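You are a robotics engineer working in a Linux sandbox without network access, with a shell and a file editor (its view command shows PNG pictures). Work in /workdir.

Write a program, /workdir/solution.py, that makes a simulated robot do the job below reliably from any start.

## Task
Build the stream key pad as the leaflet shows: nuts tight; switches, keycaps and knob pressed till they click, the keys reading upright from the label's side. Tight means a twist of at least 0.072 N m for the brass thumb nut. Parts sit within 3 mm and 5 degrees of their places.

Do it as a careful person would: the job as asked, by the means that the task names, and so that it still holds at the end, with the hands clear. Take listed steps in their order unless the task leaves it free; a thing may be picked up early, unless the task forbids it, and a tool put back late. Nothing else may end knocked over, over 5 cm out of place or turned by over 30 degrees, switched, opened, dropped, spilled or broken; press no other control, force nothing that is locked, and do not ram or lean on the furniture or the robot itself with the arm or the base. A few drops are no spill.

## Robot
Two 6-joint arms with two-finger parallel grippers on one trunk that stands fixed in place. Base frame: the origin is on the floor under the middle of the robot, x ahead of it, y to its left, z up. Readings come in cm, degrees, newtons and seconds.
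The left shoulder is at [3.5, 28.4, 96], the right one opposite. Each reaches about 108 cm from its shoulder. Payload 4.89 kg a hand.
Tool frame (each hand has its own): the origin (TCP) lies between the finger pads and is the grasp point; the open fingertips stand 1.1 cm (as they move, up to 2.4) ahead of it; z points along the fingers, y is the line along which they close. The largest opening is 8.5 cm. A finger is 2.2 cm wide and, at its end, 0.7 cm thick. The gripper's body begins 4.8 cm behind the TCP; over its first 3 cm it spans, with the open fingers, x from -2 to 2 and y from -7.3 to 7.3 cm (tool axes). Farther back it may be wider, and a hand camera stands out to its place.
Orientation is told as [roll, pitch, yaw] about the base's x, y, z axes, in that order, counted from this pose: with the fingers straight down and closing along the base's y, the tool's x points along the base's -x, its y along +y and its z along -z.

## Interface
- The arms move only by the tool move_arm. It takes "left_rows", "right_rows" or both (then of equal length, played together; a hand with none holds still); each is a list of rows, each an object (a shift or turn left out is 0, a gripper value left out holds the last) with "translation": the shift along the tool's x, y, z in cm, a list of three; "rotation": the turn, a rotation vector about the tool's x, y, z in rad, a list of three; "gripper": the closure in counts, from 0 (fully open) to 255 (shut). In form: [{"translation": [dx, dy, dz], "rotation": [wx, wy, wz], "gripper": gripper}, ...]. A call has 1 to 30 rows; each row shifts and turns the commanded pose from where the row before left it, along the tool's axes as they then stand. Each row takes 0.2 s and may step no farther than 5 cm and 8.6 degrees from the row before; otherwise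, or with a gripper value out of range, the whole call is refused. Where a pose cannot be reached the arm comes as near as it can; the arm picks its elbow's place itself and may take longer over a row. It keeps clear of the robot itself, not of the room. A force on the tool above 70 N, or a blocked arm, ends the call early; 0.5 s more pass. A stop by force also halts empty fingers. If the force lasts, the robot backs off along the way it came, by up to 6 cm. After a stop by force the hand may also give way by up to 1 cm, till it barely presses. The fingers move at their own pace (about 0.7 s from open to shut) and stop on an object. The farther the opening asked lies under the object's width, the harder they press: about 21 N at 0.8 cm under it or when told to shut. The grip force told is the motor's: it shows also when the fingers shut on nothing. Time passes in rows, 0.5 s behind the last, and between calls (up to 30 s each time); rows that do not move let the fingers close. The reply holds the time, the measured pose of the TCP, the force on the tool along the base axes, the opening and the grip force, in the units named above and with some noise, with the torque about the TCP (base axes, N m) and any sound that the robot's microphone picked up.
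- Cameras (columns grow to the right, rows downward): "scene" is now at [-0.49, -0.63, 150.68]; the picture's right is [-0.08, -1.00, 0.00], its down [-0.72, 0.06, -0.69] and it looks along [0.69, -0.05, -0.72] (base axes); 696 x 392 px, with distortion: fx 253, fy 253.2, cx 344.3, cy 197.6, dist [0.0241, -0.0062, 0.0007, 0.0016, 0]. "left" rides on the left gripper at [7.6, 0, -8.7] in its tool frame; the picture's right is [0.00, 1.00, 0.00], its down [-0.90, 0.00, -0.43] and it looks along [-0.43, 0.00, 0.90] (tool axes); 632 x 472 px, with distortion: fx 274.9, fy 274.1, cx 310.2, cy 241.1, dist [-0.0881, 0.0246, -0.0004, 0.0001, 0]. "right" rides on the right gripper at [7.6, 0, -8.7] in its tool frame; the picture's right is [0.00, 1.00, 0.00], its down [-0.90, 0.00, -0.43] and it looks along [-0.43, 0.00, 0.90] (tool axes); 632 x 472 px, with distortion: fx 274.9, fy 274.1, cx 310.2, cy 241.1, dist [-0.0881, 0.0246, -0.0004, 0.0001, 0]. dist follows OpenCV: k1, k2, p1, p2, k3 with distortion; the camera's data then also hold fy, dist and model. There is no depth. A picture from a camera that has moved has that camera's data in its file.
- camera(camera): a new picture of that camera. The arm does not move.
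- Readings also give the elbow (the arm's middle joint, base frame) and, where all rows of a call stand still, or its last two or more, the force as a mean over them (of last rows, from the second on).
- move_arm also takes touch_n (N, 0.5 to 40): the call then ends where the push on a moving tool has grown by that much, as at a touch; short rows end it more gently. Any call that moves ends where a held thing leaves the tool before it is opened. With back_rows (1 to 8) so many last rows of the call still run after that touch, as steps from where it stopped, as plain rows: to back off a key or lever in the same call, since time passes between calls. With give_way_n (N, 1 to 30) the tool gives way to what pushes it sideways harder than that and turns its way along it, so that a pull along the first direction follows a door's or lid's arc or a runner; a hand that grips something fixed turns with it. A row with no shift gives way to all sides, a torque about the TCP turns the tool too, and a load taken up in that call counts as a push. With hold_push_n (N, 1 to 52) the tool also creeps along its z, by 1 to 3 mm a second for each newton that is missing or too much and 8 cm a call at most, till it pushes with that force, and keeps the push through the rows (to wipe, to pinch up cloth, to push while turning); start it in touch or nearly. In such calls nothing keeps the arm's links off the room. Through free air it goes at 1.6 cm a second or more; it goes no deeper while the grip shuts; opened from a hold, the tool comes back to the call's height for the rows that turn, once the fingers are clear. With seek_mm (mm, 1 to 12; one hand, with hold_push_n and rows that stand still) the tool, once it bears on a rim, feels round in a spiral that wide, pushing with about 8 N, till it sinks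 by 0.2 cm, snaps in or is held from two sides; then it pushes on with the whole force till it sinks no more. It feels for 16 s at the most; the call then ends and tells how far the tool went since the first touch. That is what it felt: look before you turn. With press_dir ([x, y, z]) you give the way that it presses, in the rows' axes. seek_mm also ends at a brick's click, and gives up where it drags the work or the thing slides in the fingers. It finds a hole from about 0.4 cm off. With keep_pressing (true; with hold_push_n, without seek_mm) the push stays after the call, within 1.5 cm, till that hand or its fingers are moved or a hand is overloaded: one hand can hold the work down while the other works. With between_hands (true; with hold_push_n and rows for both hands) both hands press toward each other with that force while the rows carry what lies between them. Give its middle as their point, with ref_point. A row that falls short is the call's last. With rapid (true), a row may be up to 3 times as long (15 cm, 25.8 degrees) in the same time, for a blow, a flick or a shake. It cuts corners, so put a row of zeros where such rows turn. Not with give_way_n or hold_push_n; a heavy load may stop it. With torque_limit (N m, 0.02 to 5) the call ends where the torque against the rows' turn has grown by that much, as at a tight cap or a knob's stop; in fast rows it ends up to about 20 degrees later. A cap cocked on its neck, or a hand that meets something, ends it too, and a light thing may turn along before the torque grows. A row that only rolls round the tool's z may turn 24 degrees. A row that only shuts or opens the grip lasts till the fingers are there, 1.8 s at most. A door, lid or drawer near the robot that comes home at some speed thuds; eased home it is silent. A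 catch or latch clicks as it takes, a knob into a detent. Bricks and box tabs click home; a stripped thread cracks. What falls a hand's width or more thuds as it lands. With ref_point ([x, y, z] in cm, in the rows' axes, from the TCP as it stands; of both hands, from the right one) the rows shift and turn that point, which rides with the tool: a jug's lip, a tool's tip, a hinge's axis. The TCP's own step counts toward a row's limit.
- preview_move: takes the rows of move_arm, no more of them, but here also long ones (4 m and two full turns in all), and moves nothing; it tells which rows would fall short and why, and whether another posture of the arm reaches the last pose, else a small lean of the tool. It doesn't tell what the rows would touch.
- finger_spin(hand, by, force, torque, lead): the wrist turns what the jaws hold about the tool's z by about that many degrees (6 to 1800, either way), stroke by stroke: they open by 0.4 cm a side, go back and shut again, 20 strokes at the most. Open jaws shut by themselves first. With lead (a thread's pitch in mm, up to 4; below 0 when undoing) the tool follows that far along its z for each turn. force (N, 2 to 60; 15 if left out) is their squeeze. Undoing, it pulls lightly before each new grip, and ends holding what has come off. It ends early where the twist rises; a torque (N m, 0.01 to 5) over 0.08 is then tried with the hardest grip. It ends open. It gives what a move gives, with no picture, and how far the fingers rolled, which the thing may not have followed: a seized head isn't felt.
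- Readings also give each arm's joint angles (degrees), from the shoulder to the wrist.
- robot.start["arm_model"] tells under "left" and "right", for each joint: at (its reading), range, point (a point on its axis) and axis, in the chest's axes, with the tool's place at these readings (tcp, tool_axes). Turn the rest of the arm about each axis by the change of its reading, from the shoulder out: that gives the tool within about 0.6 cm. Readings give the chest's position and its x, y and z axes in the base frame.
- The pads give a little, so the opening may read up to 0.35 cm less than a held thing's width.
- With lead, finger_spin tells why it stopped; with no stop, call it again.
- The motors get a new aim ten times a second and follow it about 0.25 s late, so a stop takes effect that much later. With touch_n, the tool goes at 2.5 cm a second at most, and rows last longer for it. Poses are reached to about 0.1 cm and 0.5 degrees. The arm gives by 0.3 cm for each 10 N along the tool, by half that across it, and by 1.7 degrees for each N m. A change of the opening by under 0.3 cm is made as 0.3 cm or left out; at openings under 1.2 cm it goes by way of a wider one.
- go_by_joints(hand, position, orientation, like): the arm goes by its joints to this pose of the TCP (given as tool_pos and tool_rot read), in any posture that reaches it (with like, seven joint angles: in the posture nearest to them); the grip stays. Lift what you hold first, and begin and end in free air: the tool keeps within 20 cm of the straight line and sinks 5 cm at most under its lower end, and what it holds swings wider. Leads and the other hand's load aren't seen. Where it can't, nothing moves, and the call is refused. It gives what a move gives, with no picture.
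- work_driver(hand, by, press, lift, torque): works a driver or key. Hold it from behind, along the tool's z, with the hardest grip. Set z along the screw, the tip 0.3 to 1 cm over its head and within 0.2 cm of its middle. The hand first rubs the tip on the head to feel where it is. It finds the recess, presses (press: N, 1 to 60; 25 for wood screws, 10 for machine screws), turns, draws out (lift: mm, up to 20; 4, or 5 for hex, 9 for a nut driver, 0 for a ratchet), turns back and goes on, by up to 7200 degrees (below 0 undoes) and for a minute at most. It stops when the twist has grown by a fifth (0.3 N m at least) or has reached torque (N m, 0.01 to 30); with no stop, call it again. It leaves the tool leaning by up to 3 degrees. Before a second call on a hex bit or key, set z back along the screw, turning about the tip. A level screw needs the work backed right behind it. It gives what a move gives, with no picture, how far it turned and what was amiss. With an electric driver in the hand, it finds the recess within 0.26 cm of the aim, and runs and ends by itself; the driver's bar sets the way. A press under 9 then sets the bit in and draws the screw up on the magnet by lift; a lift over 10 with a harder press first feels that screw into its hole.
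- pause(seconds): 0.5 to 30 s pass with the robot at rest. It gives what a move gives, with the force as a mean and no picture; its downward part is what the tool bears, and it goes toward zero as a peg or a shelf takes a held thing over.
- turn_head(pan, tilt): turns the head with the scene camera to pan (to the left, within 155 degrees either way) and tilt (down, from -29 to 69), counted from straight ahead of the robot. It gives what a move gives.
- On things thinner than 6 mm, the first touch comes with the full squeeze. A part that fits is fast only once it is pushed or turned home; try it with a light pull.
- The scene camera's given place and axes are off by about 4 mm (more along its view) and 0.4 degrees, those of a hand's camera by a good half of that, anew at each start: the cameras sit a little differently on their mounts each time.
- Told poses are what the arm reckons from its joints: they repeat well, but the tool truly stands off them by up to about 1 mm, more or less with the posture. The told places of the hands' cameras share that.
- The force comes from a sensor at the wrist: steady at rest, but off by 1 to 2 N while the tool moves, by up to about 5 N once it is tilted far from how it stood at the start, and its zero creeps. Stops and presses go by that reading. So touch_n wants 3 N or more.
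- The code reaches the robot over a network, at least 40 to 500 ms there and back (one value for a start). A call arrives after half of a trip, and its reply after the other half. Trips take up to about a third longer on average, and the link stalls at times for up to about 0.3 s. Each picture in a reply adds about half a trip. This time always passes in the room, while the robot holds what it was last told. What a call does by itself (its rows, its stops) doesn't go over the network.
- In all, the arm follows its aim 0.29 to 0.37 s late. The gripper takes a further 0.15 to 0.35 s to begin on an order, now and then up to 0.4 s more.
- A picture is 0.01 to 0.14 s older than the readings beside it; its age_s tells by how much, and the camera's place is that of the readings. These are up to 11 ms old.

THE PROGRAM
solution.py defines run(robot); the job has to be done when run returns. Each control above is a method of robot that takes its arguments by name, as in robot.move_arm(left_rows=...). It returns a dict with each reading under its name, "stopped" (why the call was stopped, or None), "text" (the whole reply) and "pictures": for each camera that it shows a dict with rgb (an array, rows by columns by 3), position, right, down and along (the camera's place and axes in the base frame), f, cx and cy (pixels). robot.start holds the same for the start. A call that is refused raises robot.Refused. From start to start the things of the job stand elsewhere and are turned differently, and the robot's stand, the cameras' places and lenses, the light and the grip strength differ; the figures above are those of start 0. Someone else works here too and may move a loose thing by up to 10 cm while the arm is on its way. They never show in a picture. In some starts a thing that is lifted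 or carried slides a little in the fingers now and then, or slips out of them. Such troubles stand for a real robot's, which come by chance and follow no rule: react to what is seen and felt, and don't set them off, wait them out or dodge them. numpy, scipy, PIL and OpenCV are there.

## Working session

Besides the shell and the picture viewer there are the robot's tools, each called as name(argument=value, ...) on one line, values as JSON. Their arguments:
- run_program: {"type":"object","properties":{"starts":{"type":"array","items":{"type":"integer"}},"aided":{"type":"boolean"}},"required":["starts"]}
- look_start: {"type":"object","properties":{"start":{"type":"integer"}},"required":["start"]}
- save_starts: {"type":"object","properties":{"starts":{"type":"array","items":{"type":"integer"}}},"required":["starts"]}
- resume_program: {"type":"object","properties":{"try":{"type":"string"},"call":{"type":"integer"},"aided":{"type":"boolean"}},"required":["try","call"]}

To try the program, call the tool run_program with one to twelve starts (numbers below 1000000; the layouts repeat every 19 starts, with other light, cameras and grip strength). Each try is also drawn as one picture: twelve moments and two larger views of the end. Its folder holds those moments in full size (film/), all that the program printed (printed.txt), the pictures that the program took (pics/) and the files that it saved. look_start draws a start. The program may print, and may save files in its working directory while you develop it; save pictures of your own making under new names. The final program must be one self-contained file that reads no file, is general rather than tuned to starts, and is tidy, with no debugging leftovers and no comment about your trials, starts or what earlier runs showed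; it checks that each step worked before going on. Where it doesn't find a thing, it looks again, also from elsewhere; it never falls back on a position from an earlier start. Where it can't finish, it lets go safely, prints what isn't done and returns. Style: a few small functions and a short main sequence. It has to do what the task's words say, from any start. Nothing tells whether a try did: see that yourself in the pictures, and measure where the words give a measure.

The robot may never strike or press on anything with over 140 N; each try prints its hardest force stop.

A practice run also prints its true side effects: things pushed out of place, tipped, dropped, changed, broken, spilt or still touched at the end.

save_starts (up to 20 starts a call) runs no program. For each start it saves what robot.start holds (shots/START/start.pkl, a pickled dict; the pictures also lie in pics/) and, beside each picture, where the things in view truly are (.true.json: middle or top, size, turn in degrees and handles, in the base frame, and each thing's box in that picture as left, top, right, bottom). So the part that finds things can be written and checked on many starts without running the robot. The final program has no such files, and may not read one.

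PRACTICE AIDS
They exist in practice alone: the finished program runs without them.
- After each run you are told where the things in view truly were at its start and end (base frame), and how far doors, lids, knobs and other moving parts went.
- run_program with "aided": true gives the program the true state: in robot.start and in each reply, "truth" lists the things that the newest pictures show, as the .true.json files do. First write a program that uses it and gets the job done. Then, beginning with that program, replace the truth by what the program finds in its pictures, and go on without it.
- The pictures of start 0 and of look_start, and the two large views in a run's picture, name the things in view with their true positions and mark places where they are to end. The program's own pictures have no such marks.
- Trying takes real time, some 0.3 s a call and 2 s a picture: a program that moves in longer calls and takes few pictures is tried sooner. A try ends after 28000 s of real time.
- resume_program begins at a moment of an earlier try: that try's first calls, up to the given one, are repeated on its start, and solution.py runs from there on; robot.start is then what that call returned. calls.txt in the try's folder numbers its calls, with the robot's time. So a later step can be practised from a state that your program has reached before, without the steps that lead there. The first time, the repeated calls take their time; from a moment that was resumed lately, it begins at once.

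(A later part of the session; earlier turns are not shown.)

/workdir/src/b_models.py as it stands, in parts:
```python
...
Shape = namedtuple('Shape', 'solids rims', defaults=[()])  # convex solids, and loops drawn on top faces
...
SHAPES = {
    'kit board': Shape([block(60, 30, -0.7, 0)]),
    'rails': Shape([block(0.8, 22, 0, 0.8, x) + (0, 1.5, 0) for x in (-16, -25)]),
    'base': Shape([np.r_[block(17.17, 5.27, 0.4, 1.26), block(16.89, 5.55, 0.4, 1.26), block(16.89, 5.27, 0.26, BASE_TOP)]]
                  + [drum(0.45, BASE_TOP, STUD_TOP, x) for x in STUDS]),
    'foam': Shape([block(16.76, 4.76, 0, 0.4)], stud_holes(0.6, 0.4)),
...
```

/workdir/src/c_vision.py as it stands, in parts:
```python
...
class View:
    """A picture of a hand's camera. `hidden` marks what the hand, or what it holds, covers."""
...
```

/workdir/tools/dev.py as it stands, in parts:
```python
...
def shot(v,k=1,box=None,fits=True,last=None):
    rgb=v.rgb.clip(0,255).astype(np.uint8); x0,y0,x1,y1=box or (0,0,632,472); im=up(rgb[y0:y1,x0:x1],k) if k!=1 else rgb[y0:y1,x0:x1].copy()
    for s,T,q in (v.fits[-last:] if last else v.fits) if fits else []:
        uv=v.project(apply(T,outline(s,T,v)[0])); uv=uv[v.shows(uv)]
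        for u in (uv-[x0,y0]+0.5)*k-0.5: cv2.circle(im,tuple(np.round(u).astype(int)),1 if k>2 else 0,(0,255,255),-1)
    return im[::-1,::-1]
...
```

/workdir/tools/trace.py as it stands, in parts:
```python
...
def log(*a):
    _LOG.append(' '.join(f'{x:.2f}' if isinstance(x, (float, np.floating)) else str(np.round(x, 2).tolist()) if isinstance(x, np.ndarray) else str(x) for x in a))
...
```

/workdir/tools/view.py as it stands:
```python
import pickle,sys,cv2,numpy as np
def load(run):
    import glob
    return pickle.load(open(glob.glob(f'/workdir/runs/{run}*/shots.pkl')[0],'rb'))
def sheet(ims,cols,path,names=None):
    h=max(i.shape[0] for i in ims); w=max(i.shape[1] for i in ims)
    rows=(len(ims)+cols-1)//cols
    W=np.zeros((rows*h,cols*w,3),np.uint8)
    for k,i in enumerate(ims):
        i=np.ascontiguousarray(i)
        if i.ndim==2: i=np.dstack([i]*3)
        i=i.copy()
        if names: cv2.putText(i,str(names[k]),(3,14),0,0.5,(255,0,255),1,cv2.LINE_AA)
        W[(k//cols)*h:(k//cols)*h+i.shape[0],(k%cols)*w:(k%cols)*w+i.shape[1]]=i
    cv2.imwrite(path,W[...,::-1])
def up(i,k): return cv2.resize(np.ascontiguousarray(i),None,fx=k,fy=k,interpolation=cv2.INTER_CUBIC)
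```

run_program(starts=[38,40,42,49,53,39], aided=true)

```text
start 38: the program ran to its end; ended at 1442 s after 622 calls; force stops 0; side effects: none; picture: runs/011_start38/film.png
truly, at the start (base frame, cm): stream pad base middle [79.5, -3.5, 74.2], turned -17.0 degrees; pink foam sheet middle [84.2, 20.1, 73.7], turned -90.0 degrees; green circuit board middle [76.2, 20.0, 74.4], turned -90.0 degrees; silver switch plate middle [68.2, 20.0, 73.7], turned -90.0 degrees; brass thumb nut middle [83.4, -11.8, 73.3], turned -76.0 degrees; brass thumb nut middle [99.4, -25.8, 72.6], turned -15.0 degrees; red pad switch middle [73.2, -16.2, 73.5], turned 133.0 degrees; red pad keycap middle [64.9, 4.1, 73.2], turned 56.0 degrees; blue pad switch middle [68.1, -35.2, 72.8], turned 147.0 degrees; blue pad keycap middle [67.5, -25.0, 73.2], turned 54.0 degrees; yellow pad switch middle [62.6, -9.5, 73.5], turned 128.0 degrees; yellow pad keycap middle [69.1, -11.5, 73.2], turned 38.0 degrees; black volume knob middle [81.2, -23.7, 73.5], turned -9.0 degrees; key pad kit board middle [74.8, -0.5, 72.7], turned -90.0 degrees; folded purple t-shirt middle [97.0, -48.2, 75.1], turned -89.0 degrees; folded purple t-shirt middle [96.4, -47.6, 73.0], turned -91.0 degrees
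truly, at the end (base frame, cm): stream pad base middle [71.6, -2.0, 74.2], turned -1.0 degrees; pink foam sheet middle [71.6, -1.9, 74.3], turned -1.0 degrees; green circuit board middle [71.6, -2.0, 75.4], turned -1.0 degrees; silver switch plate middle [71.5, -2.0, 74.9], turned -1.0 degrees; brass thumb nut middle [64.2, -1.9, 75.7], turned 121.0 degrees; brass thumb nut middle [63.9, -1.5, 76.9], turned 36.0 degrees; red pad switch middle [73.2, -16.2, 73.5], turned 133.0 degrees; red pad keycap middle [64.9, 4.1, 73.2], turned 56.0 degrees; blue pad switch middle [68.1, -35.2, 72.8], turned 147.0 degrees; blue pad keycap middle [67.5, -25.0, 73.2], turned 54.0 degrees; yellow pad switch middle [62.6, -9.5, 73.5], turned 128.0 degrees; yellow pad keycap middle [69.1, -11.5, 73.2], turned 38.0 degrees; black volume knob middle [81.2, -23.6, 73.5], turned -9.0 degrees
the foam does not go over the studs; trying again
the foam does not go over the studs; trying again
the foam does not go over the studs; trying again
the nut does not sit right; trying again
the nut does not get tight; trying again
the nut is not where it was seen; trying again
the nut is not where it was seen; trying again
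the nut is not where it was seen; trying again
the nut is not where it was seen; trying again
the nut is not where it was seen; trying again
not done giving up

start 40: the program ran to its end; ended at 1387 s after 621 calls; force stops 0; side effects: none; picture: runs/011_start40/film.png
truly, at the start (base frame, cm): stream pad base middle [78.1, 4.5, 74.2], turned -101.0 degrees; pink foam sheet middle [84.5, 29.5, 73.7], turned -90.0 degrees; green circuit board middle [76.5, 29.5, 74.4], turned -90.0 degrees; silver switch plate middle [68.5, 29.5, 73.7], turned -90.0 degrees; brass thumb nut middle [90.7, 8.2, 72.9], turned 2.0 degrees; brass thumb nut middle [85.4, -6.7, 73.3], turned -111.0 degrees; red pad switch middle [58.7, 0.3, 72.7], turned -90.0 degrees; red pad keycap middle [70.1, -8.8, 73.2], turned 115.0 degrees; blue pad switch middle [62.7, -6.7, 73.5], turned 137.0 degrees; blue pad keycap middle [66.1, 8.2, 73.2], turned -177.0 degrees; yellow pad switch middle [66.7, -14.5, 73.5], turned -125.0 degrees; yellow pad keycap middle [68.6, 11.9, 73.2], turned 100.0 degrees; black volume knob middle [94.1, -4.7, 72.8], turned 48.0 degrees; key pad kit board middle [75.0, 9.0, 72.7], turned -90.0 degrees
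truly, at the end (base frame, cm): stream pad base middle [70.5, 3.3, 74.2], turned 60.0 degrees; pink foam sheet middle [70.5, 3.3, 74.3], turned -120.0 degrees; green circuit board middle [70.6, 3.3, 75.4], turned 60.0 degrees; silver switch plate middle [70.6, 3.3, 74.9], turned 60.0 degrees; brass thumb nut middle [74.1, 9.7, 75.7], turned -59.0 degrees; brass thumb nut middle [66.8, -3.2, 75.7], turned -155.0 degrees; red pad switch middle [68.3, -0.7, 75.4], turned -29.0 degrees; red pad keycap middle [70.1, -8.8, 73.2], turned 115.0 degrees; blue pad switch middle [62.7, -6.7, 73.5], turned 137.0 degrees; blue pad keycap middle [66.1, 8.2, 73.2], turned -177.0 degrees; yellow pad switch middle [66.7, -14.5, 73.5], turned -125.0 degrees; yellow pad keycap middle [68.6, 11.9, 73.2], turned 100.0 degrees; black volume knob middle [94.1, -4.7, 72.8], turned 48.0 degrees
the foam does not go over the studs; trying again
the plate does not go over the studs; trying again
the red switch does not sit right; trying again
the red switch is not where it was seen; trying again
the red switch is not where it was seen; trying again
the red switch is not where it was seen; trying again
the red switch is not where it was seen; trying again
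the red switch is not where it was seen; trying again
the red switch is not where it was seen; trying again
not done giving up

start 42: the program ran to its end; ended at 1548 s after 673 calls; force stops 0; side effects: none; picture: runs/011_start42/film.png
truly, at the start (base frame, cm): stream pad base middle [79.3, -14.6, 74.2], turned 0.0 degrees; pink foam sheet middle [89.5, 9.5, 73.7], turned -90.0 degrees; green circuit board middle [81.4, 18.3, 74.0], turned 76.0 degrees; silver switch plate middle [73.5, 9.5, 73.7], turned -90.0 degrees; brass thumb nut middle [100.6, -33.6, 72.6], turned -175.0 degrees; brass thumb nut middle [88.9, -42.5, 72.6], turned 69.0 degrees; red pad switch middle [72.6, -21.6, 73.5], turned -44.0 degrees; red pad keycap middle [63.5, -12.7, 72.5], turned -124.0 degrees; blue pad switch middle [67.6, -20.7, 73.5], turned 38.0 degrees; blue pad keycap middle [63.8, -18.1, 72.8], turned 123.0 degrees; yellow pad switch middle [78.8, -35.8, 73.5], turned 165.0 degrees; yellow pad keycap middle [84.4, -40.2, 73.2], turned -157.0 degrees; black volume knob middle [96.0, -17.0, 73.2], turned 11.0 degrees
truly, at the end (base frame, cm): stream pad base middle [75.5, -6.5, 74.2], turned 45.0 degrees; pink foam sheet middle [75.5, -6.4, 74.3], turned 45.0 degrees; green circuit board middle [75.5, -6.4, 75.4], turned 45.0 degrees; silver switch plate middle [75.4, -6.5, 74.9], turned 45.0 degrees; brass thumb nut middle [80.8, -1.2, 75.7], turned 168.0 degrees; brass thumb nut middle [70.3, -11.7, 75.7], turned 128.0 degrees; red pad switch middle [72.2, -9.7, 75.4], turned 136.0 degrees; red pad keycap middle [63.5, -12.7, 72.5], turned -124.0 degrees; blue pad switch middle [75.0, -17.3, 73.5], turned 25.0 degrees; blue pad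 keycap middle [63.8, -18.1, 72.8], turned 123.0 degrees; yellow pad switch middle [78.8, -35.8, 73.5], turned 165.0 degrees; yellow pad keycap middle [84.4, -40.2, 73.2], turned -157.0 degrees; black volume knob middle [96.1, -17.0, 73.1], turned 10.0 degrees
the foam has slipped in the fingers; trying again
the red switch has slipped in the fingers; trying again
the red switch has slipped in the fingers; trying again
the red switch has slipped in the fingers; trying again
the red switch has slipped in the fingers; trying again
the red switch does not sit right; trying again
the red switch has slipped in the fingers; trying again
the red switch does not sit right; trying again
not done giving up

start 49: the program ran to its end; ended at 711 s after 375 calls; force stops 0; side effects: kp foam is still touched; picture: runs/011_start49/film.png
truly, at the start (base frame, cm): stream pad base middle [88.2, -14.1, 74.2], turned 136.0 degrees; pink foam sheet middle [93.3, 10.9, 73.7], turned -91.0 degrees; green circuit board middle [87.5, 9.8, 74.4], turned 94.0 degrees; silver switch plate middle [77.3, 11.2, 73.7], turned -91.0 degrees; brass thumb nut middle [101.4, -9.7, 72.6], turned -112.0 degrees; brass thumb nut middle [94.0, -25.6, 73.3], turned 92.0 degrees; red pad switch middle [83.2, -40.8, 72.7], turned 85.0 degrees; red pad keycap middle [86.2, -27.9, 73.2], turned 16.0 degrees; blue pad switch middle [76.6, -23.8, 73.5], turned -10.0 degrees; blue pad keycap middle [74.1, -32.8, 73.2], turned 22.0 degrees; yellow pad switch middle [82.0, -27.1, 73.5], turned -19.0 degrees; yellow pad keycap middle [82.4, -31.0, 73.2], turned 19.0 degrees; black volume knob middle [95.6, -33.8, 73.5], turned -54.0 degrees; key pad kit board middle [83.5, -9.4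, 72.7], turned -91.0 degrees
truly, at the end (base frame, cm): stream pad base middle [78.3, -9.8, 74.2], turned -120.0 degrees; pink foam sheet middle [48.1, -42.2, 95.6], turned -180.0 degrees; green circuit board middle [87.0, 9.8, 74.4], turned 97.0 degrees; silver switch plate middle [77.3, 11.2, 73.7], turned -91.0 degrees; brass thumb nut middle [94.0, -25.6, 73.3], turned 92.0 degrees; red pad keycap middle [86.2, -27.9, 73.2], turned 16.0 degrees; blue pad keycap middle [74.2, -32.8, 73.2], turned 22.0 degrees; yellow pad keycap middle [82.4, -31.0, 73.2], turned 19.0 degrees; black volume knob middle [95.6, -33.8, 73.5], turned -54.0 degrees
the pad has moved; trying again
the fingers missed the base; trying again
the pad has moved; trying again
the pad has moved; trying again
the pad has moved; trying again
the fingers missed the base; trying again
the fingers missed the base; trying again
not done giving up

start 53: the program ran to its end; ended at 1394 s after 525 calls; force stops 0; side effects: none; picture: runs/011_start53/film.png
truly, at the start (base frame, cm): stream pad base middle [78.1, 5.6, 74.2], turned 157.0 degrees; pink foam sheet middle [85.0, 24.2, 73.7], turned -91.0 degrees; green circuit board middle [77.0, 24.3, 74.4], turned -91.0 degrees; silver switch plate middle [69.0, 24.4, 73.7], turned -91.0 degrees; brass thumb nut middle [84.6, -20.0, 73.3], turned -70.0 degrees; brass thumb nut middle [89.4, -17.7, 73.3], turned 7.0 degrees; red pad switch middle [57.5, -18.2, 72.7], turned -98.0 degrees; red pad keycap middle [61.3, -13.5, 73.2], turned 123.0 degrees; blue pad switch middle [65.5, -8.2, 73.5], turned 1.0 degrees; blue pad keycap middle [76.2, -26.1, 73.2], turned 5.0 degrees; yellow pad switch middle [67.9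, -25.8, 73.5], turned 173.0 degrees; yellow pad keycap middle [60.4, -6.4, 73.2], turned -34.0 degrees; black volume knob middle [89.7, -13.0, 73.5], turned 120.0 degrees; key pad kit board middle [75.2, 3.8, 72.7], turned -91.0 degrees; folded purple t-shirt middle [97.0, -43.2, 75.1], turned -89.0 degrees; folded purple t-shirt middle [96.4, -42.6, 73.0], turned -91.0 degrees
truly, at the end (base frame, cm): stream pad base middle [70.7, 2.2, 74.2], turned -119.0 degrees; pink foam sheet middle [70.8, 2.3, 74.3], turned 61.0 degrees; green circuit board middle [70.8, 2.3, 75.4], turned -119.0 degrees; silver switch plate middle [70.8, 2.3, 74.9], turned -119.0 degrees; brass thumb nut middle [74.3, 8.7, 75.7], turned -95.0 degrees; brass thumb nut middle [67.1, -4.2, 75.7], turned -151.0 degrees; red pad switch middle [73.0, 6.3, 75.4], turned 61.0 degrees; red pad keycap middle [61.3, -13.5, 73.2], turned 123.0 degrees; blue pad switch middle [65.5, -8.2, 73.5], turned 1.0 degrees; blue pad keycap middle [76.2, -26.1, 73.2], turned 5.0 degrees; yellow pad switch middle [67.9, -25.8, 73.5], turned 173.0 degrees; yellow pad keycap middle [60.4, -6.4, 73.2], turned -34.0 degrees; black volume knob middle [89.7, -13.0, 73.5], turned 120.0 degrees
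the red switch does not sit right; trying again
the red switch is not where it was seen; trying again
the red switch is not where it was seen; trying again
the red switch is not where it was seen; trying again
the red switch is not where it was seen; trying again
the red switch is not where it was seen; trying again
the red switch is not where it was seen; trying again
not done giving up

start 39: the program ran to its end; ended at 1311 s after 572 calls; force stops 0; side effects: none; picture: runs/011_start39/film.png
truly, at the start (base frame, cm): stream pad base middle [75.4, 6.9, 74.2], turned -3.0 degrees; pink foam sheet middle [89.5, 24.5, 73.7], turned -90.0 degrees; green circuit board middle [81.5, 24.5, 74.4], turned -90.0 degrees; silver switch plate middle [73.5, 24.5, 73.7], turned -90.0 degrees; brass thumb nut middle [103.8, -24.0, 72.6], turned 23.0 degrees; brass thumb nut middle [90.7, -24.1, 73.3], turned -134.0 degrees; red pad switch middle [79.1, -25.7, 73.5], turned 101.0 degrees; red pad keycap middle [74.0, -14.0, 73.2], turned 130.0 degrees; blue pad switch middle [66.3, -23.1, 73.5], turned -12.0 degrees; blue pad keycap middle [67.2, -0.4, 73.2], turned -88.0 degrees; yellow pad switch middle [67.6, -12.7, 73.5], turned 165.0 degrees; yellow pad keycap middle [65.9, 13.6, 73.2], turned -150.0 degrees; black volume knob middle [99.2, -2.8, 72.8], turned -168.0 degrees; key pad kit board middle [80.0, 4.0, 72.7], turned -90.0 degrees
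truly, at the end (base frame, cm): stream pad base middle [75.4, 5.5, 74.2], turned -45.0 degrees; pink foam sheet middle [75.5, 5.5, 74.3], turned -45.0 degrees; green circuit board middle [75.5, 5.5, 75.4], turned -45.0 degrees; silver switch plate middle [75.5, 5.5, 74.9], turned -45.0 degrees; brass thumb nut middle [80.6, 0.3, 75.7], turned -2.0 degrees; brass thumb nut middle [70.2, 10.8, 75.7], turned 42.0 degrees; red pad switch middle [72.3, 8.8, 75.4], turned 45.0 degrees; red pad keycap middle [74.0, -14.0, 73.2], turned 130.0 degrees; blue pad switch middle [74.0, 7.0, 75.4], turned -46.0 degrees; blue pad keycap middle [67.2, -0.4, 73.2], turned -88.0 degrees; yellow pad switch middle [67.6, -12.7, 73.5], turned 165.0 degrees; yellow pad keycap middle [65.9, 13.6, 73.2], turned -150.0 degrees; black volume knob middle [99.2, -2.8, 72.8], turned -168.0 degrees
the fingers missed the nut; trying again
the blue switch has slipped in the fingers; trying again
the blue switch does not sit right; trying again
the blue switch is not where it was seen; trying again
the blue switch is not where it was seen; trying again
the blue switch is not where it was seen; trying again
the blue switch is not where it was seen; trying again
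the blue switch is not where it was seen; trying again
not done giving up
```

```bash
cd /workdir && cat > tools/lg.sh <<'E'
#!/bin/bash
# lg.sh run [from] [count]: the log without the per-call lines
grep -n -v '^  #' /workdir/runs/$1*/log.txt | sed 's/, /,/g; s/-0\.0\([],]\)/0\1/g; s/0\.0\([],]\)/0\1/g' | tail -n +${2:-1} | head -${3:-60} | cut -c1-170
E
chmod +x tools/lg.sh; tools/lg.sh 011_start38 1 75
```

```text
66:pad [79.73,-3.38,72.67] y-16.7 t0.0 0.69
67:move pad to [71.95,-1.96,72.7] y0.0 t0.0
68:grasp base right [79.73,-3.38,72.67] y-16.7 t0.0 cost 0.12 open 6.95 turn 0 [0,0,2.46,0,0,0]
89:pad [71.94,-1.95,72.66] y0.1 t0.0 0.86
98:grasp foam left [84.07,20.13,73.32] y89.9 t0.0 cost 0.53 open 6.16 turn 180 [0,0,2.01,0,0,180.01]
109:track [-0.26,-0.04,-0.28,0,0,-0.29] 0.83
112:held [-0.06,-0.12,-0.15,-0.35,0.78,0.92] 0.43 4.28
115:down [0.01,0.03,-1.67,-0.1,0,0.06]
116:TROUBLE the foam does not go over the studs
152:grasp foam left [84.03,20.08,73.33] y89.9 t0.0 cost 0.53 open 6.16 turn 180 [0,0,2.01,0,0,180.01]
163:track [-0.03,0,-0.02,0,0,0] 0.77
166:held [-0.01,-0.07,-0.53,0.28,3.75,0.2] 0.62 4.44
169:down [0.04,-0.01,-1.15,0.16,0.05,0.25]
170:TROUBLE the foam does not go over the studs
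206:grasp foam left [83.88,20.09,73.32] y-90.7 t0.0 cost 0.54 open 6.16 turn 0 [0,0,2.01,0,0,0]
217:track [0.02,0.01,0.01,0,0,0] 0.79
220:held [0.01,0.06,-0.46,-0.41,-3.32,0.34] 0.60 4.48
223:down [0.09,-0.02,-1.18,-0.08,-0.32,-0.13]
224:TROUBLE the foam does not go over the studs
260:grasp foam left [83.83,19.96,73.31] y88.6 t0.0 cost 0.54 open 6.16 turn 180 [0,0,2.01,0,0,180.01]
271:track [0,-0.02,0,0,0,-0.06] 0.89
274:held [-0.03,-0.12,-0.13,-0.48,0.49,0.55] 0.41 4.28
277:down [0.04,0.01,-0.4,0.1,0,0.02]
285:sits foam [0,-0.05,0.05,0.93,0.17,-0.08] 0.86
292:grasp circuit board left [76.09,20.11,73.27] y-90.1 t0.0 cost 0.52 open 6.16 turn 0 [0,0,1.86,0,0,0]
303:track [-0.01,0.02,0.04,0,0,-0.14] 0.86
306:held [0.06,-0.01,-0.08,-0.04,-0.1,0.06] 0.85 4.80
309:down [-0.02,0,-0.33,-0.06,0.1,0.05]
317:sits circuit board [-0.13,-0.04,0.16,0.87,-0.42,0.01] 0.82
324:grasp plate left [68.08,20.03,73.33] y-90.0 t0.0 cost 0.51 open 6.20 turn 0 [0,0,2.1,0,0,0]
335:track [-0.05,0,0.15,0,0,0.11] 0.83
338:held [0.04,0,-0.05,0.3,-0.01,-0.1] 0.90 4.80
341:down [-0.01,-0.01,0.07,-0.2,0.09,-0.15]
349:sits plate [-0.04,0.02,-0.12,-0.06,0.07,0.32] 0.61
358:  small nut [83.63,-11.75,72.68] y-34.4 t0.0 0.96
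359:grasp nut right [83.63,-11.75,72.68] y-34.4 t0.0 cost 0.00 open 3.25 turn 340 [0,0,2.65,0,0,40]
370:track [0.04,0.1,0.35,0,0,0.37] 0.81
373:held [-0.01,0,0,0.63,-0.92,0] 1.00 1.88
376:down [-0.03,0.03,-0.39,-0.1,0.1,-0.31]
386:sits nut [0.15,0.13,-0.35,-0.43,-0.94,0.01] 0.80
387:TROUBLE the nut does not sit right
416:  small nut [99.52,-25.78,72.01] y157.0 t0.0 0.88
417:grasp nut right [99.52,-25.78,72.01] y157.0 t0.0 cost 11.40 open 3.25 turn None [0.44,0.16,2.59,-20.9,-3.69,-158.77]
438:  small nut [71.65,7.01,72.45] y143.5 t0.0 0.85
439:grasp nut left [71.65,7.01,72.45] y143.5 t0.0 cost 0.00 open 3.25 turn 140 [0,0,2.65,0,0,-160.01]
450:track [-0.1,-0.11,-0.48,0,0,-0.94] 0.66
453:held [0,0.01,0,-0.81,0.88,0] 0.72 1.80
456:down [0,0.05,-1.22,0,0,0.12]
462:TROUBLE the nut does not get tight
492:  small nut [69.73,-11.74,72.83] y-57.5 t106.8 0.50
499:  small nut [62.33,-9.78,73.07] y61.1 t83.8 0.44
508:  small nut [65.08,4.0,73.1] y0.0 t0.0 0.00
509:TROUBLE the nut is not where it was seen
537:  small nut [69.73,-11.73,72.91] y-57.5 t106.6 0.50
538:  small knob [69.51,-11.67,73.1] y0.0 t0.0 0.00
539:  small red switch [69.51,-11.67,73.1] y0.0 t0.0 0.00
540:  small blue switch [69.51,-11.67,73.1] y0.0 t0.0 0.00
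541:  small yellow switch [69.32,-11.43,72.81] y38.3 t0.0 0.62
548:  small nut [62.45,-8.51,72.25] y145.9 t97.7 0.35
557:  small nut [65.12,4.02,73.1] y0.0 t0.0 0.00
558:TROUBLE the nut is not where it was seen
586:  small nut [69.7,-11.75,72.92] y-57.5 t106.9 0.49
593:  small nut [62.25,-9.74,73.17] y42.3 t83.1 0.45
602:  small nut [65.04,3.95,73.1] y0.0 t0.0 0.00
603:TROUBLE the nut is not where it was seen
631:  small nut [69.74,-11.73,72.87] y-57.5 t107.4 0.49
638:  small nut [62.32,-9.77,73.09] y41.9 t82.1 0.44
647:  small nut [65.05,3.98,73.1] y0.0 t0.0 0.00
648:TROUBLE the nut is not where it was seen
676:  small nut [69.62,-11.84,72.81] y-73.5 t107.7 0.49
683:  small nut [62.52,-8.82,73.53] y120.7 t125.7 0.45
692:  small nut [65.09,3.93,73.1] y0.0 t0.0 0.00
693:TROUBLE the nut is not where it was seen
696:real 3376
```

```bash
cd /workdir && for s in 39 40 42 49 53; do echo == $s; tools/lg.sh 011_start$s 1 400 | grep -v '  small' | grep -v 'not where' | cut -d: -f2- | sed 's/ cost.*turn/ turn/' | cut -c1-95 | head -${N:-44}; done | awk '{printf "%s%s", $0, (/^(grasp|track|held|down|pushed|clicked|sought)/ ? " | " : "\n")}' | cut -c1-420
```

```text
== 39
pad [75.47,6.82,72.68] y-2.9 t0.0 0.92
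move pad to [75.56,5.42,72.7] y135.0 t0.0
grasp base left [75.47,6.82,72.68] y-2.9 t0.0 turn 180 [0,0,2.46,0,0,0] | pad [75.59,5.47,72.66] y-45.0 t0.0 0.85
grasp foam left [89.55,24.44,73.54] y-89.8 t0.0 turn 0 [0,0,2.01,0,0,0] | track [0.01,-0.02,0.01,0,0,-0.06] 0.88 | held [-0.09,0,-0.89,-1.63,-0.53,0.06] 0.78 4.40 | down [0,0.07,0.34,0.13,0.07,-0.24] | sits foam [0.02,0.06,0.06,-0.09,-0.18,0.31] 0.92
grasp circuit board left [81.59,24.44,73.54] y-89.8 t0.0 turn 0 [0,0,1.86,0,0,0] | track [0.05,0.03,0.06,0,0,0.26] 0.82 | held [0.03,-0.01,0.01,0.13,0.14,0.03] 0.94 4.79 | down [0,-0.01,-0.16,-0.13,0.34,-0.22] | sits circuit board [-0.01,-0.04,0.08,0.28,0.21,-0.17] 0.84
grasp plate left [73.59,24.44,73.55] y-89.8 t0.0 turn 0 [0,0,2.1,0,0,0] | track [-0.02,-0.04,0.06,0,0,-0.26] 0.89 | held [-0.05,-0.01,0.02,0.59,0.07,0.47] 0.99 4.79 | down [0,0,0.07,-0.19,-0.03,-0.14] | sits plate [-0.02,0.01,-0.06,1.75,-0.05,-0.11] 0.69
grasp nut right [90.65,-24.2,72.71] y-86.4 t0.0 turn 0 [0,0,2.65,0,0,80.01] | TROUBLE the fingers missed the nut
grasp nut right [88.27,-18.41,72.71] y-123.0 t0.0 turn 320 [0,0,2.65,0,0,120.01] | track [-0.07,-0.02,0,0,0,0.19] 0.90 | held [-0.02,0.01,0,1.37,1.25,0] 0.98 1.89 | down [-0.01,-0.01,-0.38,-0.3,0.3,-0.25] | sits nut [-0.06,-0.16,0.02,2.14,4.75,0.02] 0.75
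grasp nut right [103.83,-24.07,71.96] y160.1 t0.0 turn None [1.08,0.39,2.84,-41.55,-7.33,-155.0 | grasp nut right [86.04,-5.1,72.72] y-174.6 t0.0 turn 220 [0,0,2.65,0,0,-160.01] | track [-0.05,-0.13,0.03,0,0,0.48] 0.92 | held [-0.04,-0.03,0,-0.94,1.6,0] 0.97 1.89 | down [0.01,0.05,-0.33,0,-0.1,0.16] | sits nut [0.1,0.02,-0.14,0.89,0.39,0] 0.94
track [0.02,0.13,-0.09,0,0,-0.25] 0.91 | grasp red switch right [79.04,-25.8,72.7] y-169.2 t0.0 turn 180 [0,0,3.01,0,0,180.01] | track [0.05,-0.13,0.02,0,0,-0.16] 0.71 | held [-0.08,-0.06,0,-0.03,0.15,-0.23] 0.46 1.45 | down [0,0,-0.08,0.2,0,0.13] | pushed 0.06 | clicked True -0.02 | sits red switch [0.05,-0.02,0,-0.61,5.47,-0.61] 0.68
grasp blue switch right [66.25,-23.2,72.71] y78.6 t0.0 turn 90 [0,0,3.01,0,0,-90.01] | track [-0.09,0.02,0.03,0,0,0.12] 0.86 | held [0.04,-0.19,0,-0.68,-0.02,-1.63] 0.37 1.45 | TROUBLE the blue switch has slipped in the fingers
== 40
pad [78.14,4.59,72.67] y-101.4 t0.0 0.79
move pad to [70.49,3.09,72.7] y60.0 t0.0
grasp base left [78.14,4.59,72.67] y-101.4 t0.0 turn 0 [0,0,2.46,0,0,0] | pad [70.61,3.14,72.65] y60.3 t0.0 0.88
grasp foam left [84.52,29.6,73.55] y-90.5 t0.0 turn 180 [0,0,2.01,0,0,180.01] | track [0.01,0.03,0.06,0,0,-0.04] 0.76 | held [0.07,-0.05,-0.65,5.66,0.68,-0.66] 0.80 4.49 | down [0.05,0.06,-0.93,0.06,0.02,0.17] | TROUBLE the foam does not go over the studs
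grasp foam left [84.58,29.68,73.57] y89.6 t0.0 turn 0 [0,0,2.01,0,0,0] | track [-0.01,0,-0.08,0,0,0] 0.81 | held [-0.04,0.04,-0.71,1.49,-0.69,-0.24] 0.79 4.49 | down [0.01,0.03,0.15,-0.19,0.11,0.2] | sits foam [0.02,0.01,0.13,-0.72,-0.09,0.34] 0.82
grasp circuit board left [76.55,29.62,73.54] y-90.5 t0.0 turn 0 [0,0,1.86,0,0,0] | track [0.01,-0.03,0.14,0,0,0.17] 0.81 | held [0.05,0.02,0.03,-0.08,0.09,-0.1] 0.89 4.79 | down [0.01,-0.07,-0.33,0.08,0.09,-0.09] | sits circuit board [-0.07,-0.01,0.07,0.85,-0.54,-0.13] 0.79
grasp plate left [68.56,29.6,73.54] y-90.5 t0.0 turn 0 [0,0,2.1,0,0,0] | track [-0.02,0.02,0.05,0,0,-0.15] 0.76 | held [0.06,0.02,0,-0.35,0.21,-0.02] 0.98 4.79 | down [-0.03,-0.03,-0.99,0.15,0.31,-0.09] | TROUBLE the plate does not go over the studs
grasp plate left [68.55,29.66,73.54] y-90.8 t0.0 turn 0 [0,0,2.1,0,0,0] | track [-0.03,0.01,0.04,0,0,0] 0.77 | held [0.07,0.02,-0.04,-0.36,0.14,0.01] 0.98 4.79 | down [-0.07,-0.01,0.1,0.16,-0.16,0.08] | sits plate [0.06,-0.01,-0.1,-1.24,-0.26,-0.31] 0.62
grasp nut right [85.38,-6.9,72.65] y-165.3 t0.0 turn 140 [0,0,2.65,0,0,180.01] | track [-0.15,-0.12,-0.2,0,0,0.41] 0.77 | held [0.01,-0.02,0,0.31,1.02,0] 0.99 1.87 | down [0.03,0.06,-0.52,0,-0.1,-0.16] | sits nut [0.16,-0.21,-0.03,0.03,0.37,0] 0.95
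grasp nut left [90.23,8.33,72.5] y25.5 t44.7 turn None [-1.35,0.49,2.3,-7.84,-44.26,-18.99] | grasp nut left [78.04,15.14,72.71] y76.5 t0.0 turn 0 [0,0,2.65,0,0,-80.01] | track [0.32,0.21,0.07,0,0,-1.0] 0.82 | held [0.03,-0.04,0,-1.37,-0.59,0] 0.97 1.87 | down [0.03,-0.01,-0.46,0.2,-0.2,0.04] | sits nut [0.07,0.13,-0.02,-0.73,0.14,0] 0.97
track [-0.21,-0.08,-0.02,0,0,0.88] 0.95 | grasp red switch left [59.58,0.38,73.01] y-4.5 t113.2 turn None [-2.44,0.06,1.09,-118.5,0.78,13 | grasp red switch right [76.51,-3.15,72.68] y-30.0 t0.0 turn 270 [0,0,3.01,0,0,90.01] | track [0.03,0,-0.02,0,0,-0.16] 0.82 | == 42
pad [79.23,-14.7,72.78] y-0.1 t0.0 0.89
move pad to [75.54,-6.54,72.7] y45.0 t0.0
grasp base right [79.23,-14.7,72.78] y-0.1 t0.0 turn 0 [0,0,2.46,0,0,0] | pad [75.48,-6.6,72.74] y45.1 t0.0 0.84
grasp foam left [89.53,9.5,73.5] y-90.2 t0.0 turn 0 [0,0,2.01,0,0,0] | track [0.18,0.02,-0.09,0,0,0.01] 0.94 | held [0.09,0.07,-0.64,0.19,-4.24,-0.12] 0.32 4.51 | TROUBLE the foam has slipped in the fingers
grasp foam left [89.47,9.54,73.51] y90.0 t0.0 turn 180 [0,0,2.01,0,0,180.01] | track [0,-0.01,-0.04,0,0,0.04] 0.95 | held [-0.06,-0.01,-0.77,-2.44,0.25,0.01] 0.80 4.47 | down [0.01,-0.01,0.32,0.16,0.24,-0.17] | sits foam [-0.01,0.02,0.11,-1.3,0.03,-0.07] 0.78
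grasp circuit board left [81.46,18.21,73.05] y76.1 t7.1 turn 0 [0,0,1.86,0,0,0] | track [0.01,0.01,0.08,0,0,0.04] 0.94 | held [0.03,0,0.03,0.5,0.12,0.18] 0.93 4.81 | down [-0.02,0,-0.2,0.09,-0.16,0.08] | sits circuit board [-0.04,-0.02,0.09,-0.17,0.12,0.1] 0.83
grasp plate left [73.52,9.49,73.56] y-90.1 t0.0 turn 0 [0,0,2.1,0,0,0] | track [-0.02,-0.03,0.1,0,0,-0.14] 0.87 | held [0.04,0,-0.05,0.09,0.1,-0.03] 0.99 4.81 | down [-0.01,-0.05,0.09,0.01,0.1,0.11] | sits plate [-0.01,-0.02,-0.11,-0.29,0.09,0.03] 0.83
grasp nut right [88.85,-42.59,72.06] y156.0 t0.0 turn 200 [0,0,2.65,0,0,120.01] | track [-0.22,-0.01,0.13,0,0,-0.13] 0.82 | held [-0.02,0.04,0,1.68,0.79,0] 0.94 1.89 | down [0,0.04,-0.28,-0.1,0,-0.06] | sits nut [-0.03,-0.05,-0.2,0.39,-0.33,0] 0.95
grasp nut right [100.51,-33.69,72.05] y106.1 t0.0 turn None [0.08,0.46,2.59,-13.08,-10.98,-99.3 | grasp nut right [85.97,-8.13,72.76] y137.6 t0.0 turn 100 [0,0,2.65,0,0,-120.01] | track [-0.01,0.02,-0.09,0,0,-0.5] 0.70 | held [-0.01,-0.04,0,-1.54,0.42,0] 1.00 1.85 | down [-0.07,0.05,-0.34,0.2,-0.1,0.13] | sits nut [0.12,-0.09,-0.1,0.49,0.83,0] 0.89
track [0,-0.03,0.09,0,0,0.58] 0.92 | grasp red switch right [72.55,-21.68,72.73] y135.8 t0.0 turn 90 [0,0,3.01,0,0,-90.01] | track [-0.01,-0.04,-0.05,0,0,-0.27] 0.83 | held [0,0,0,0,0,0] 0.00 0.57 | TROUBLE the red switch has slipped in the fingers
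grasp red switch right [72.15,-18.44,73.62] y125.6 t101.2 turn None [-2.65,0.11,0.28,-137.64,2. | grasp red switch right [81.23,-12.26,73.59] y-152.9 t100.3 turn None [-0.11,2.07,1.54,-56.19,53 | grasp red switch right [81.59,-12.56,72.76] y-150.6 t0.0 turn 180 [0,0,3.01,0,0,180.01] | track [0.01,0,0,0,0,0.04] 0.88 | held [-0.15,-0.02,0,-0.38,-1.66,0.98] 0.55 1.47 | == 49
pad [88.15,-14.03,72.61] y135.8 t0.0 0.91
move pad to [77.41,-9.29,72.7] y60.0 t0.0
grasp base right [88.15,-14.03,72.61] y135.8 t0.0 turn 180 [0,0,2.46,0,0,180.01] | pad [77.49,-9.36,72.61] y-119.6 t0.0 0.85
grasp foam left [93.34,11.0,73.51] y89.0 t0.0 turn 180 [0.62,0,1.9,0,20,0] | track [0.28,0.09,0.03,0,0,-0.22] 0.24 | TROUBLE the pad has moved
pad [77.74,-9.11,74.03] y60.5 t6.7 0.68
move pad to [72.9,-10.73,72.7] y90.0 t0.0
grasp base right [77.74,-9.11,74.03] y60.5 t6.7 turn 0 [0,0,2.46,0,0,0] | TROUBLE the fingers missed the base
pad [77.66,-9.08,73.97] y60.6 t0.0 0.69
grasp foam right [77.59,-9.12,75.68] y60.6 t0.0 turn 0 [0,0,2.01,0,0,0] | track [-0.16,-0.19,0.01,0,0,-2.23] 0.18 | TROUBLE the pad has moved
pad [77.64,-9.1,73.97] y60.5 t0.0 0.69
grasp foam right [77.56,-9.13,75.68] y60.6 t0.0 turn 0 [0,0,2.01,0,0,0] | track [-0.17,-0.06,-0.02,0,0,-0.21] 0.29 | TROUBLE the pad has moved
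pad [77.68,-9.09,73.93] y60.6 t0.0 0.63
grasp foam right [77.59,-9.13,75.7] y60.6 t0.0 turn 0 [0,0,2.01,0,0,0] | track [-0.14,-0.18,0.05,0,0,-1.79] 0.15 | TROUBLE the pad has moved
pad [77.64,-9.1,73.94] y60.4 t4.8 0.67
move pad to [74.4,-10.76,72.7] y75.0 t0.0
grasp base right [77.64,-9.1,73.94] y60.4 t4.8 turn 0 [0,0,2.46,0,0,0] | TROUBLE the fingers missed the base
pad [77.72,-9.41,73.4] y-119.6 t15.4 0.67
move pad to [75.94,-7.78,72.7] y60.0 t0.0
grasp base right [77.72,-9.41,73.4] y-119.6 t15.4 turn 180 [0,0,2.46,0,0,180.01] | TROUBLE the fingers missed the base
real 1391
== 53
pad [78.11,5.54,72.69] y156.7 t0.0 0.84
move pad to [70.72,2.31,72.7] y60.0 t0.0
grasp base left [78.11,5.54,72.69] y156.7 t0.0 turn 180 [0,0,2.46,0,0,180.01] | pad [70.73,2.26,72.62] y-120.2 t0.0 0.81
grasp foam left [84.96,24.15,73.48] y89.0 t0.0 turn 0 [0,0,2.01,0,0,180.01] | track [-0.02,-0.01,0.01,0,0,0.08] 0.91 | held [0.03,0.01,-0.86,-1.04,0.15,-0.25] 0.74 4.44 | down [-0.03,-0.01,0.31,0.06,0.24,-0.32] | sits foam [-0.07,0.03,0.03,-0.31,0.15,0.27] 0.93
grasp circuit board left [76.99,24.27,73.49] y-91.1 t0.0 turn 0 [0,0,1.86,0,0,180.01] | track [-0.06,0.02,0.05,0,0,0.24] 0.91 | held [-0.07,0.02,-0.02,-0.32,0.02,0.01] 0.97 4.81 | down [0.01,0.01,-0.16,-0.12,-0.32,0.15] | sits circuit board [0.01,0.01,0.04,-1.19,-0.03,-0.31] 0.84
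grasp plate left [68.96,24.39,73.52] y-90.9 t0.0 turn 0 [0,0,2.1,0,0,180.01] | track [0.02,-0.03,0.1,0,0,-0.18] 0.78 | held [-0.03,0.02,-0.02,0.54,-0.12,-0.2] 0.98 4.81 | down [0,-0.06,0.11,-0.06,0.12,-0.07] | sits plate [0.02,0.05,-0.1,0.37,0.01,-0.04] 0.75
grasp nut right [84.78,-20.08,72.77] y-170.2 t0.0 turn 320 [0,0,2.65,0,0,180.01] | track [-0.06,0.2,-0.01,0,0,0.46] 0.90 | held [-0.04,0,0,0.36,1.84,0] 0.92 1.88 | down [-0.03,-0.01,-0.47,-0.3,-0.2,0.41] | sits nut [0.03,-0.17,-0.12,-0.58,2.29,0] 0.96
grasp nut right [89.5,-17.74,72.75] y136.3 t0.0 turn 260 [0,0,2.65,0,0,-120.01] | track [0.06,-0.1,0.08,0,0,0.75] 0.82 | held [-0.01,-0.01,0,-1.32,0.31,0] 0.96 1.88 | down [-0.02,-0.01,-0.52,0.1,0.1,0.07] | sits nut [-0.02,0.02,-0.1,-0.88,-0.72,0] 0.97
track [0.09,-0.08,-0.19,0,0,-0.06] 0.90 | grasp red switch right [58.13,-18.24,73.39] y-8.6 t141.7 turn None [-2.05,0.05,-0.02,-147.87,0. | grasp red switch left [80.82,2.57,73.64] y-150.1 t102.8 turn None [-0.01,2.11,1.45,-56.64,56.42 | grasp red switch left [81.23,2.22,72.69] y148.2 t0.0 turn 0 [0,0,3.01,0,0,180.01] | track [-0.03,-0.03,0.01,0,0,-0.03] 0.94 | held [0.02,0.03,0,0.67,-0.32,-0.38] 0.75 1.45 | down [0,
TROUBLE the red switch does not sit right
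real 3466
```

```bash
cd /workdir && cat > tools/at.py <<'E'
# at.py zoom box cols run:pattern:nth:back ...   shows the shot(s) taken before the nth log line that matches
exec(open('/workdir/tools/dev.py').read())
import re
def shot_before(run, pat, nth, back=0):
    L=open(glob.glob(f'/workdir/runs/{run}*/log.txt')[0]).read().split('\n'); last=None; n=0
    for l in L:
        m=re.match(r'  #\d+ shot (\d+)',l)
        if m: last=int(m[1])
        elif re.search(pat,l):
            if n==nth: return last-back
            n+=1
_C={}
def view_of(run,i):
    if run not in _C: _C.clear(); _C[run]=load(run)
    s=_C[run][i]; p=dict(s['pic']); p['rgb']=cv2.imdecode(np.frombuffer(s['png'],np.uint8),1)
    v=View(p,s['opening'],s['err'],s['gain']); v.info=s; v.pic=p
    v.fits=[(SHAPES[n] if isinstance(n,str) else Shape(*n),T,q) for n,T,q in s['fits']]; return v
if sys.argv[0].endswith('at.py'):
    k=float(sys.argv[1]); box=tuple(int(a) for a in sys.argv[2].split(',')); ims=[]; names=[]
    for a in sys.argv[4:]:
        run,pat,nth,back=a.split(':'); i=shot_before(run,pat,int(nth),int(back)); v=view_of(run,i)
        ims.append(shot(v,k,box,last=1,fits=not os.environ.get('NOFIT'))); names.append(f'{run[-2:]} #{i}')
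    sheet(ims,int(sys.argv[3]),'/workdir/scratch/a.png',names)
E
python3 tools/at.py 1 130,20,490,472 5 011_start38:^held:0:0 011_start38:^held:1:0 011_start38:^held:3:0 011_start40:^held:0:0 011_start39:^held:0:0 011_start42:^held:0:0 011_start49:^track:0:1 011_start49:^track:0:0 011_start40:^held:3:0 011_start40:^held:4:0
```

```text
(no output)
```

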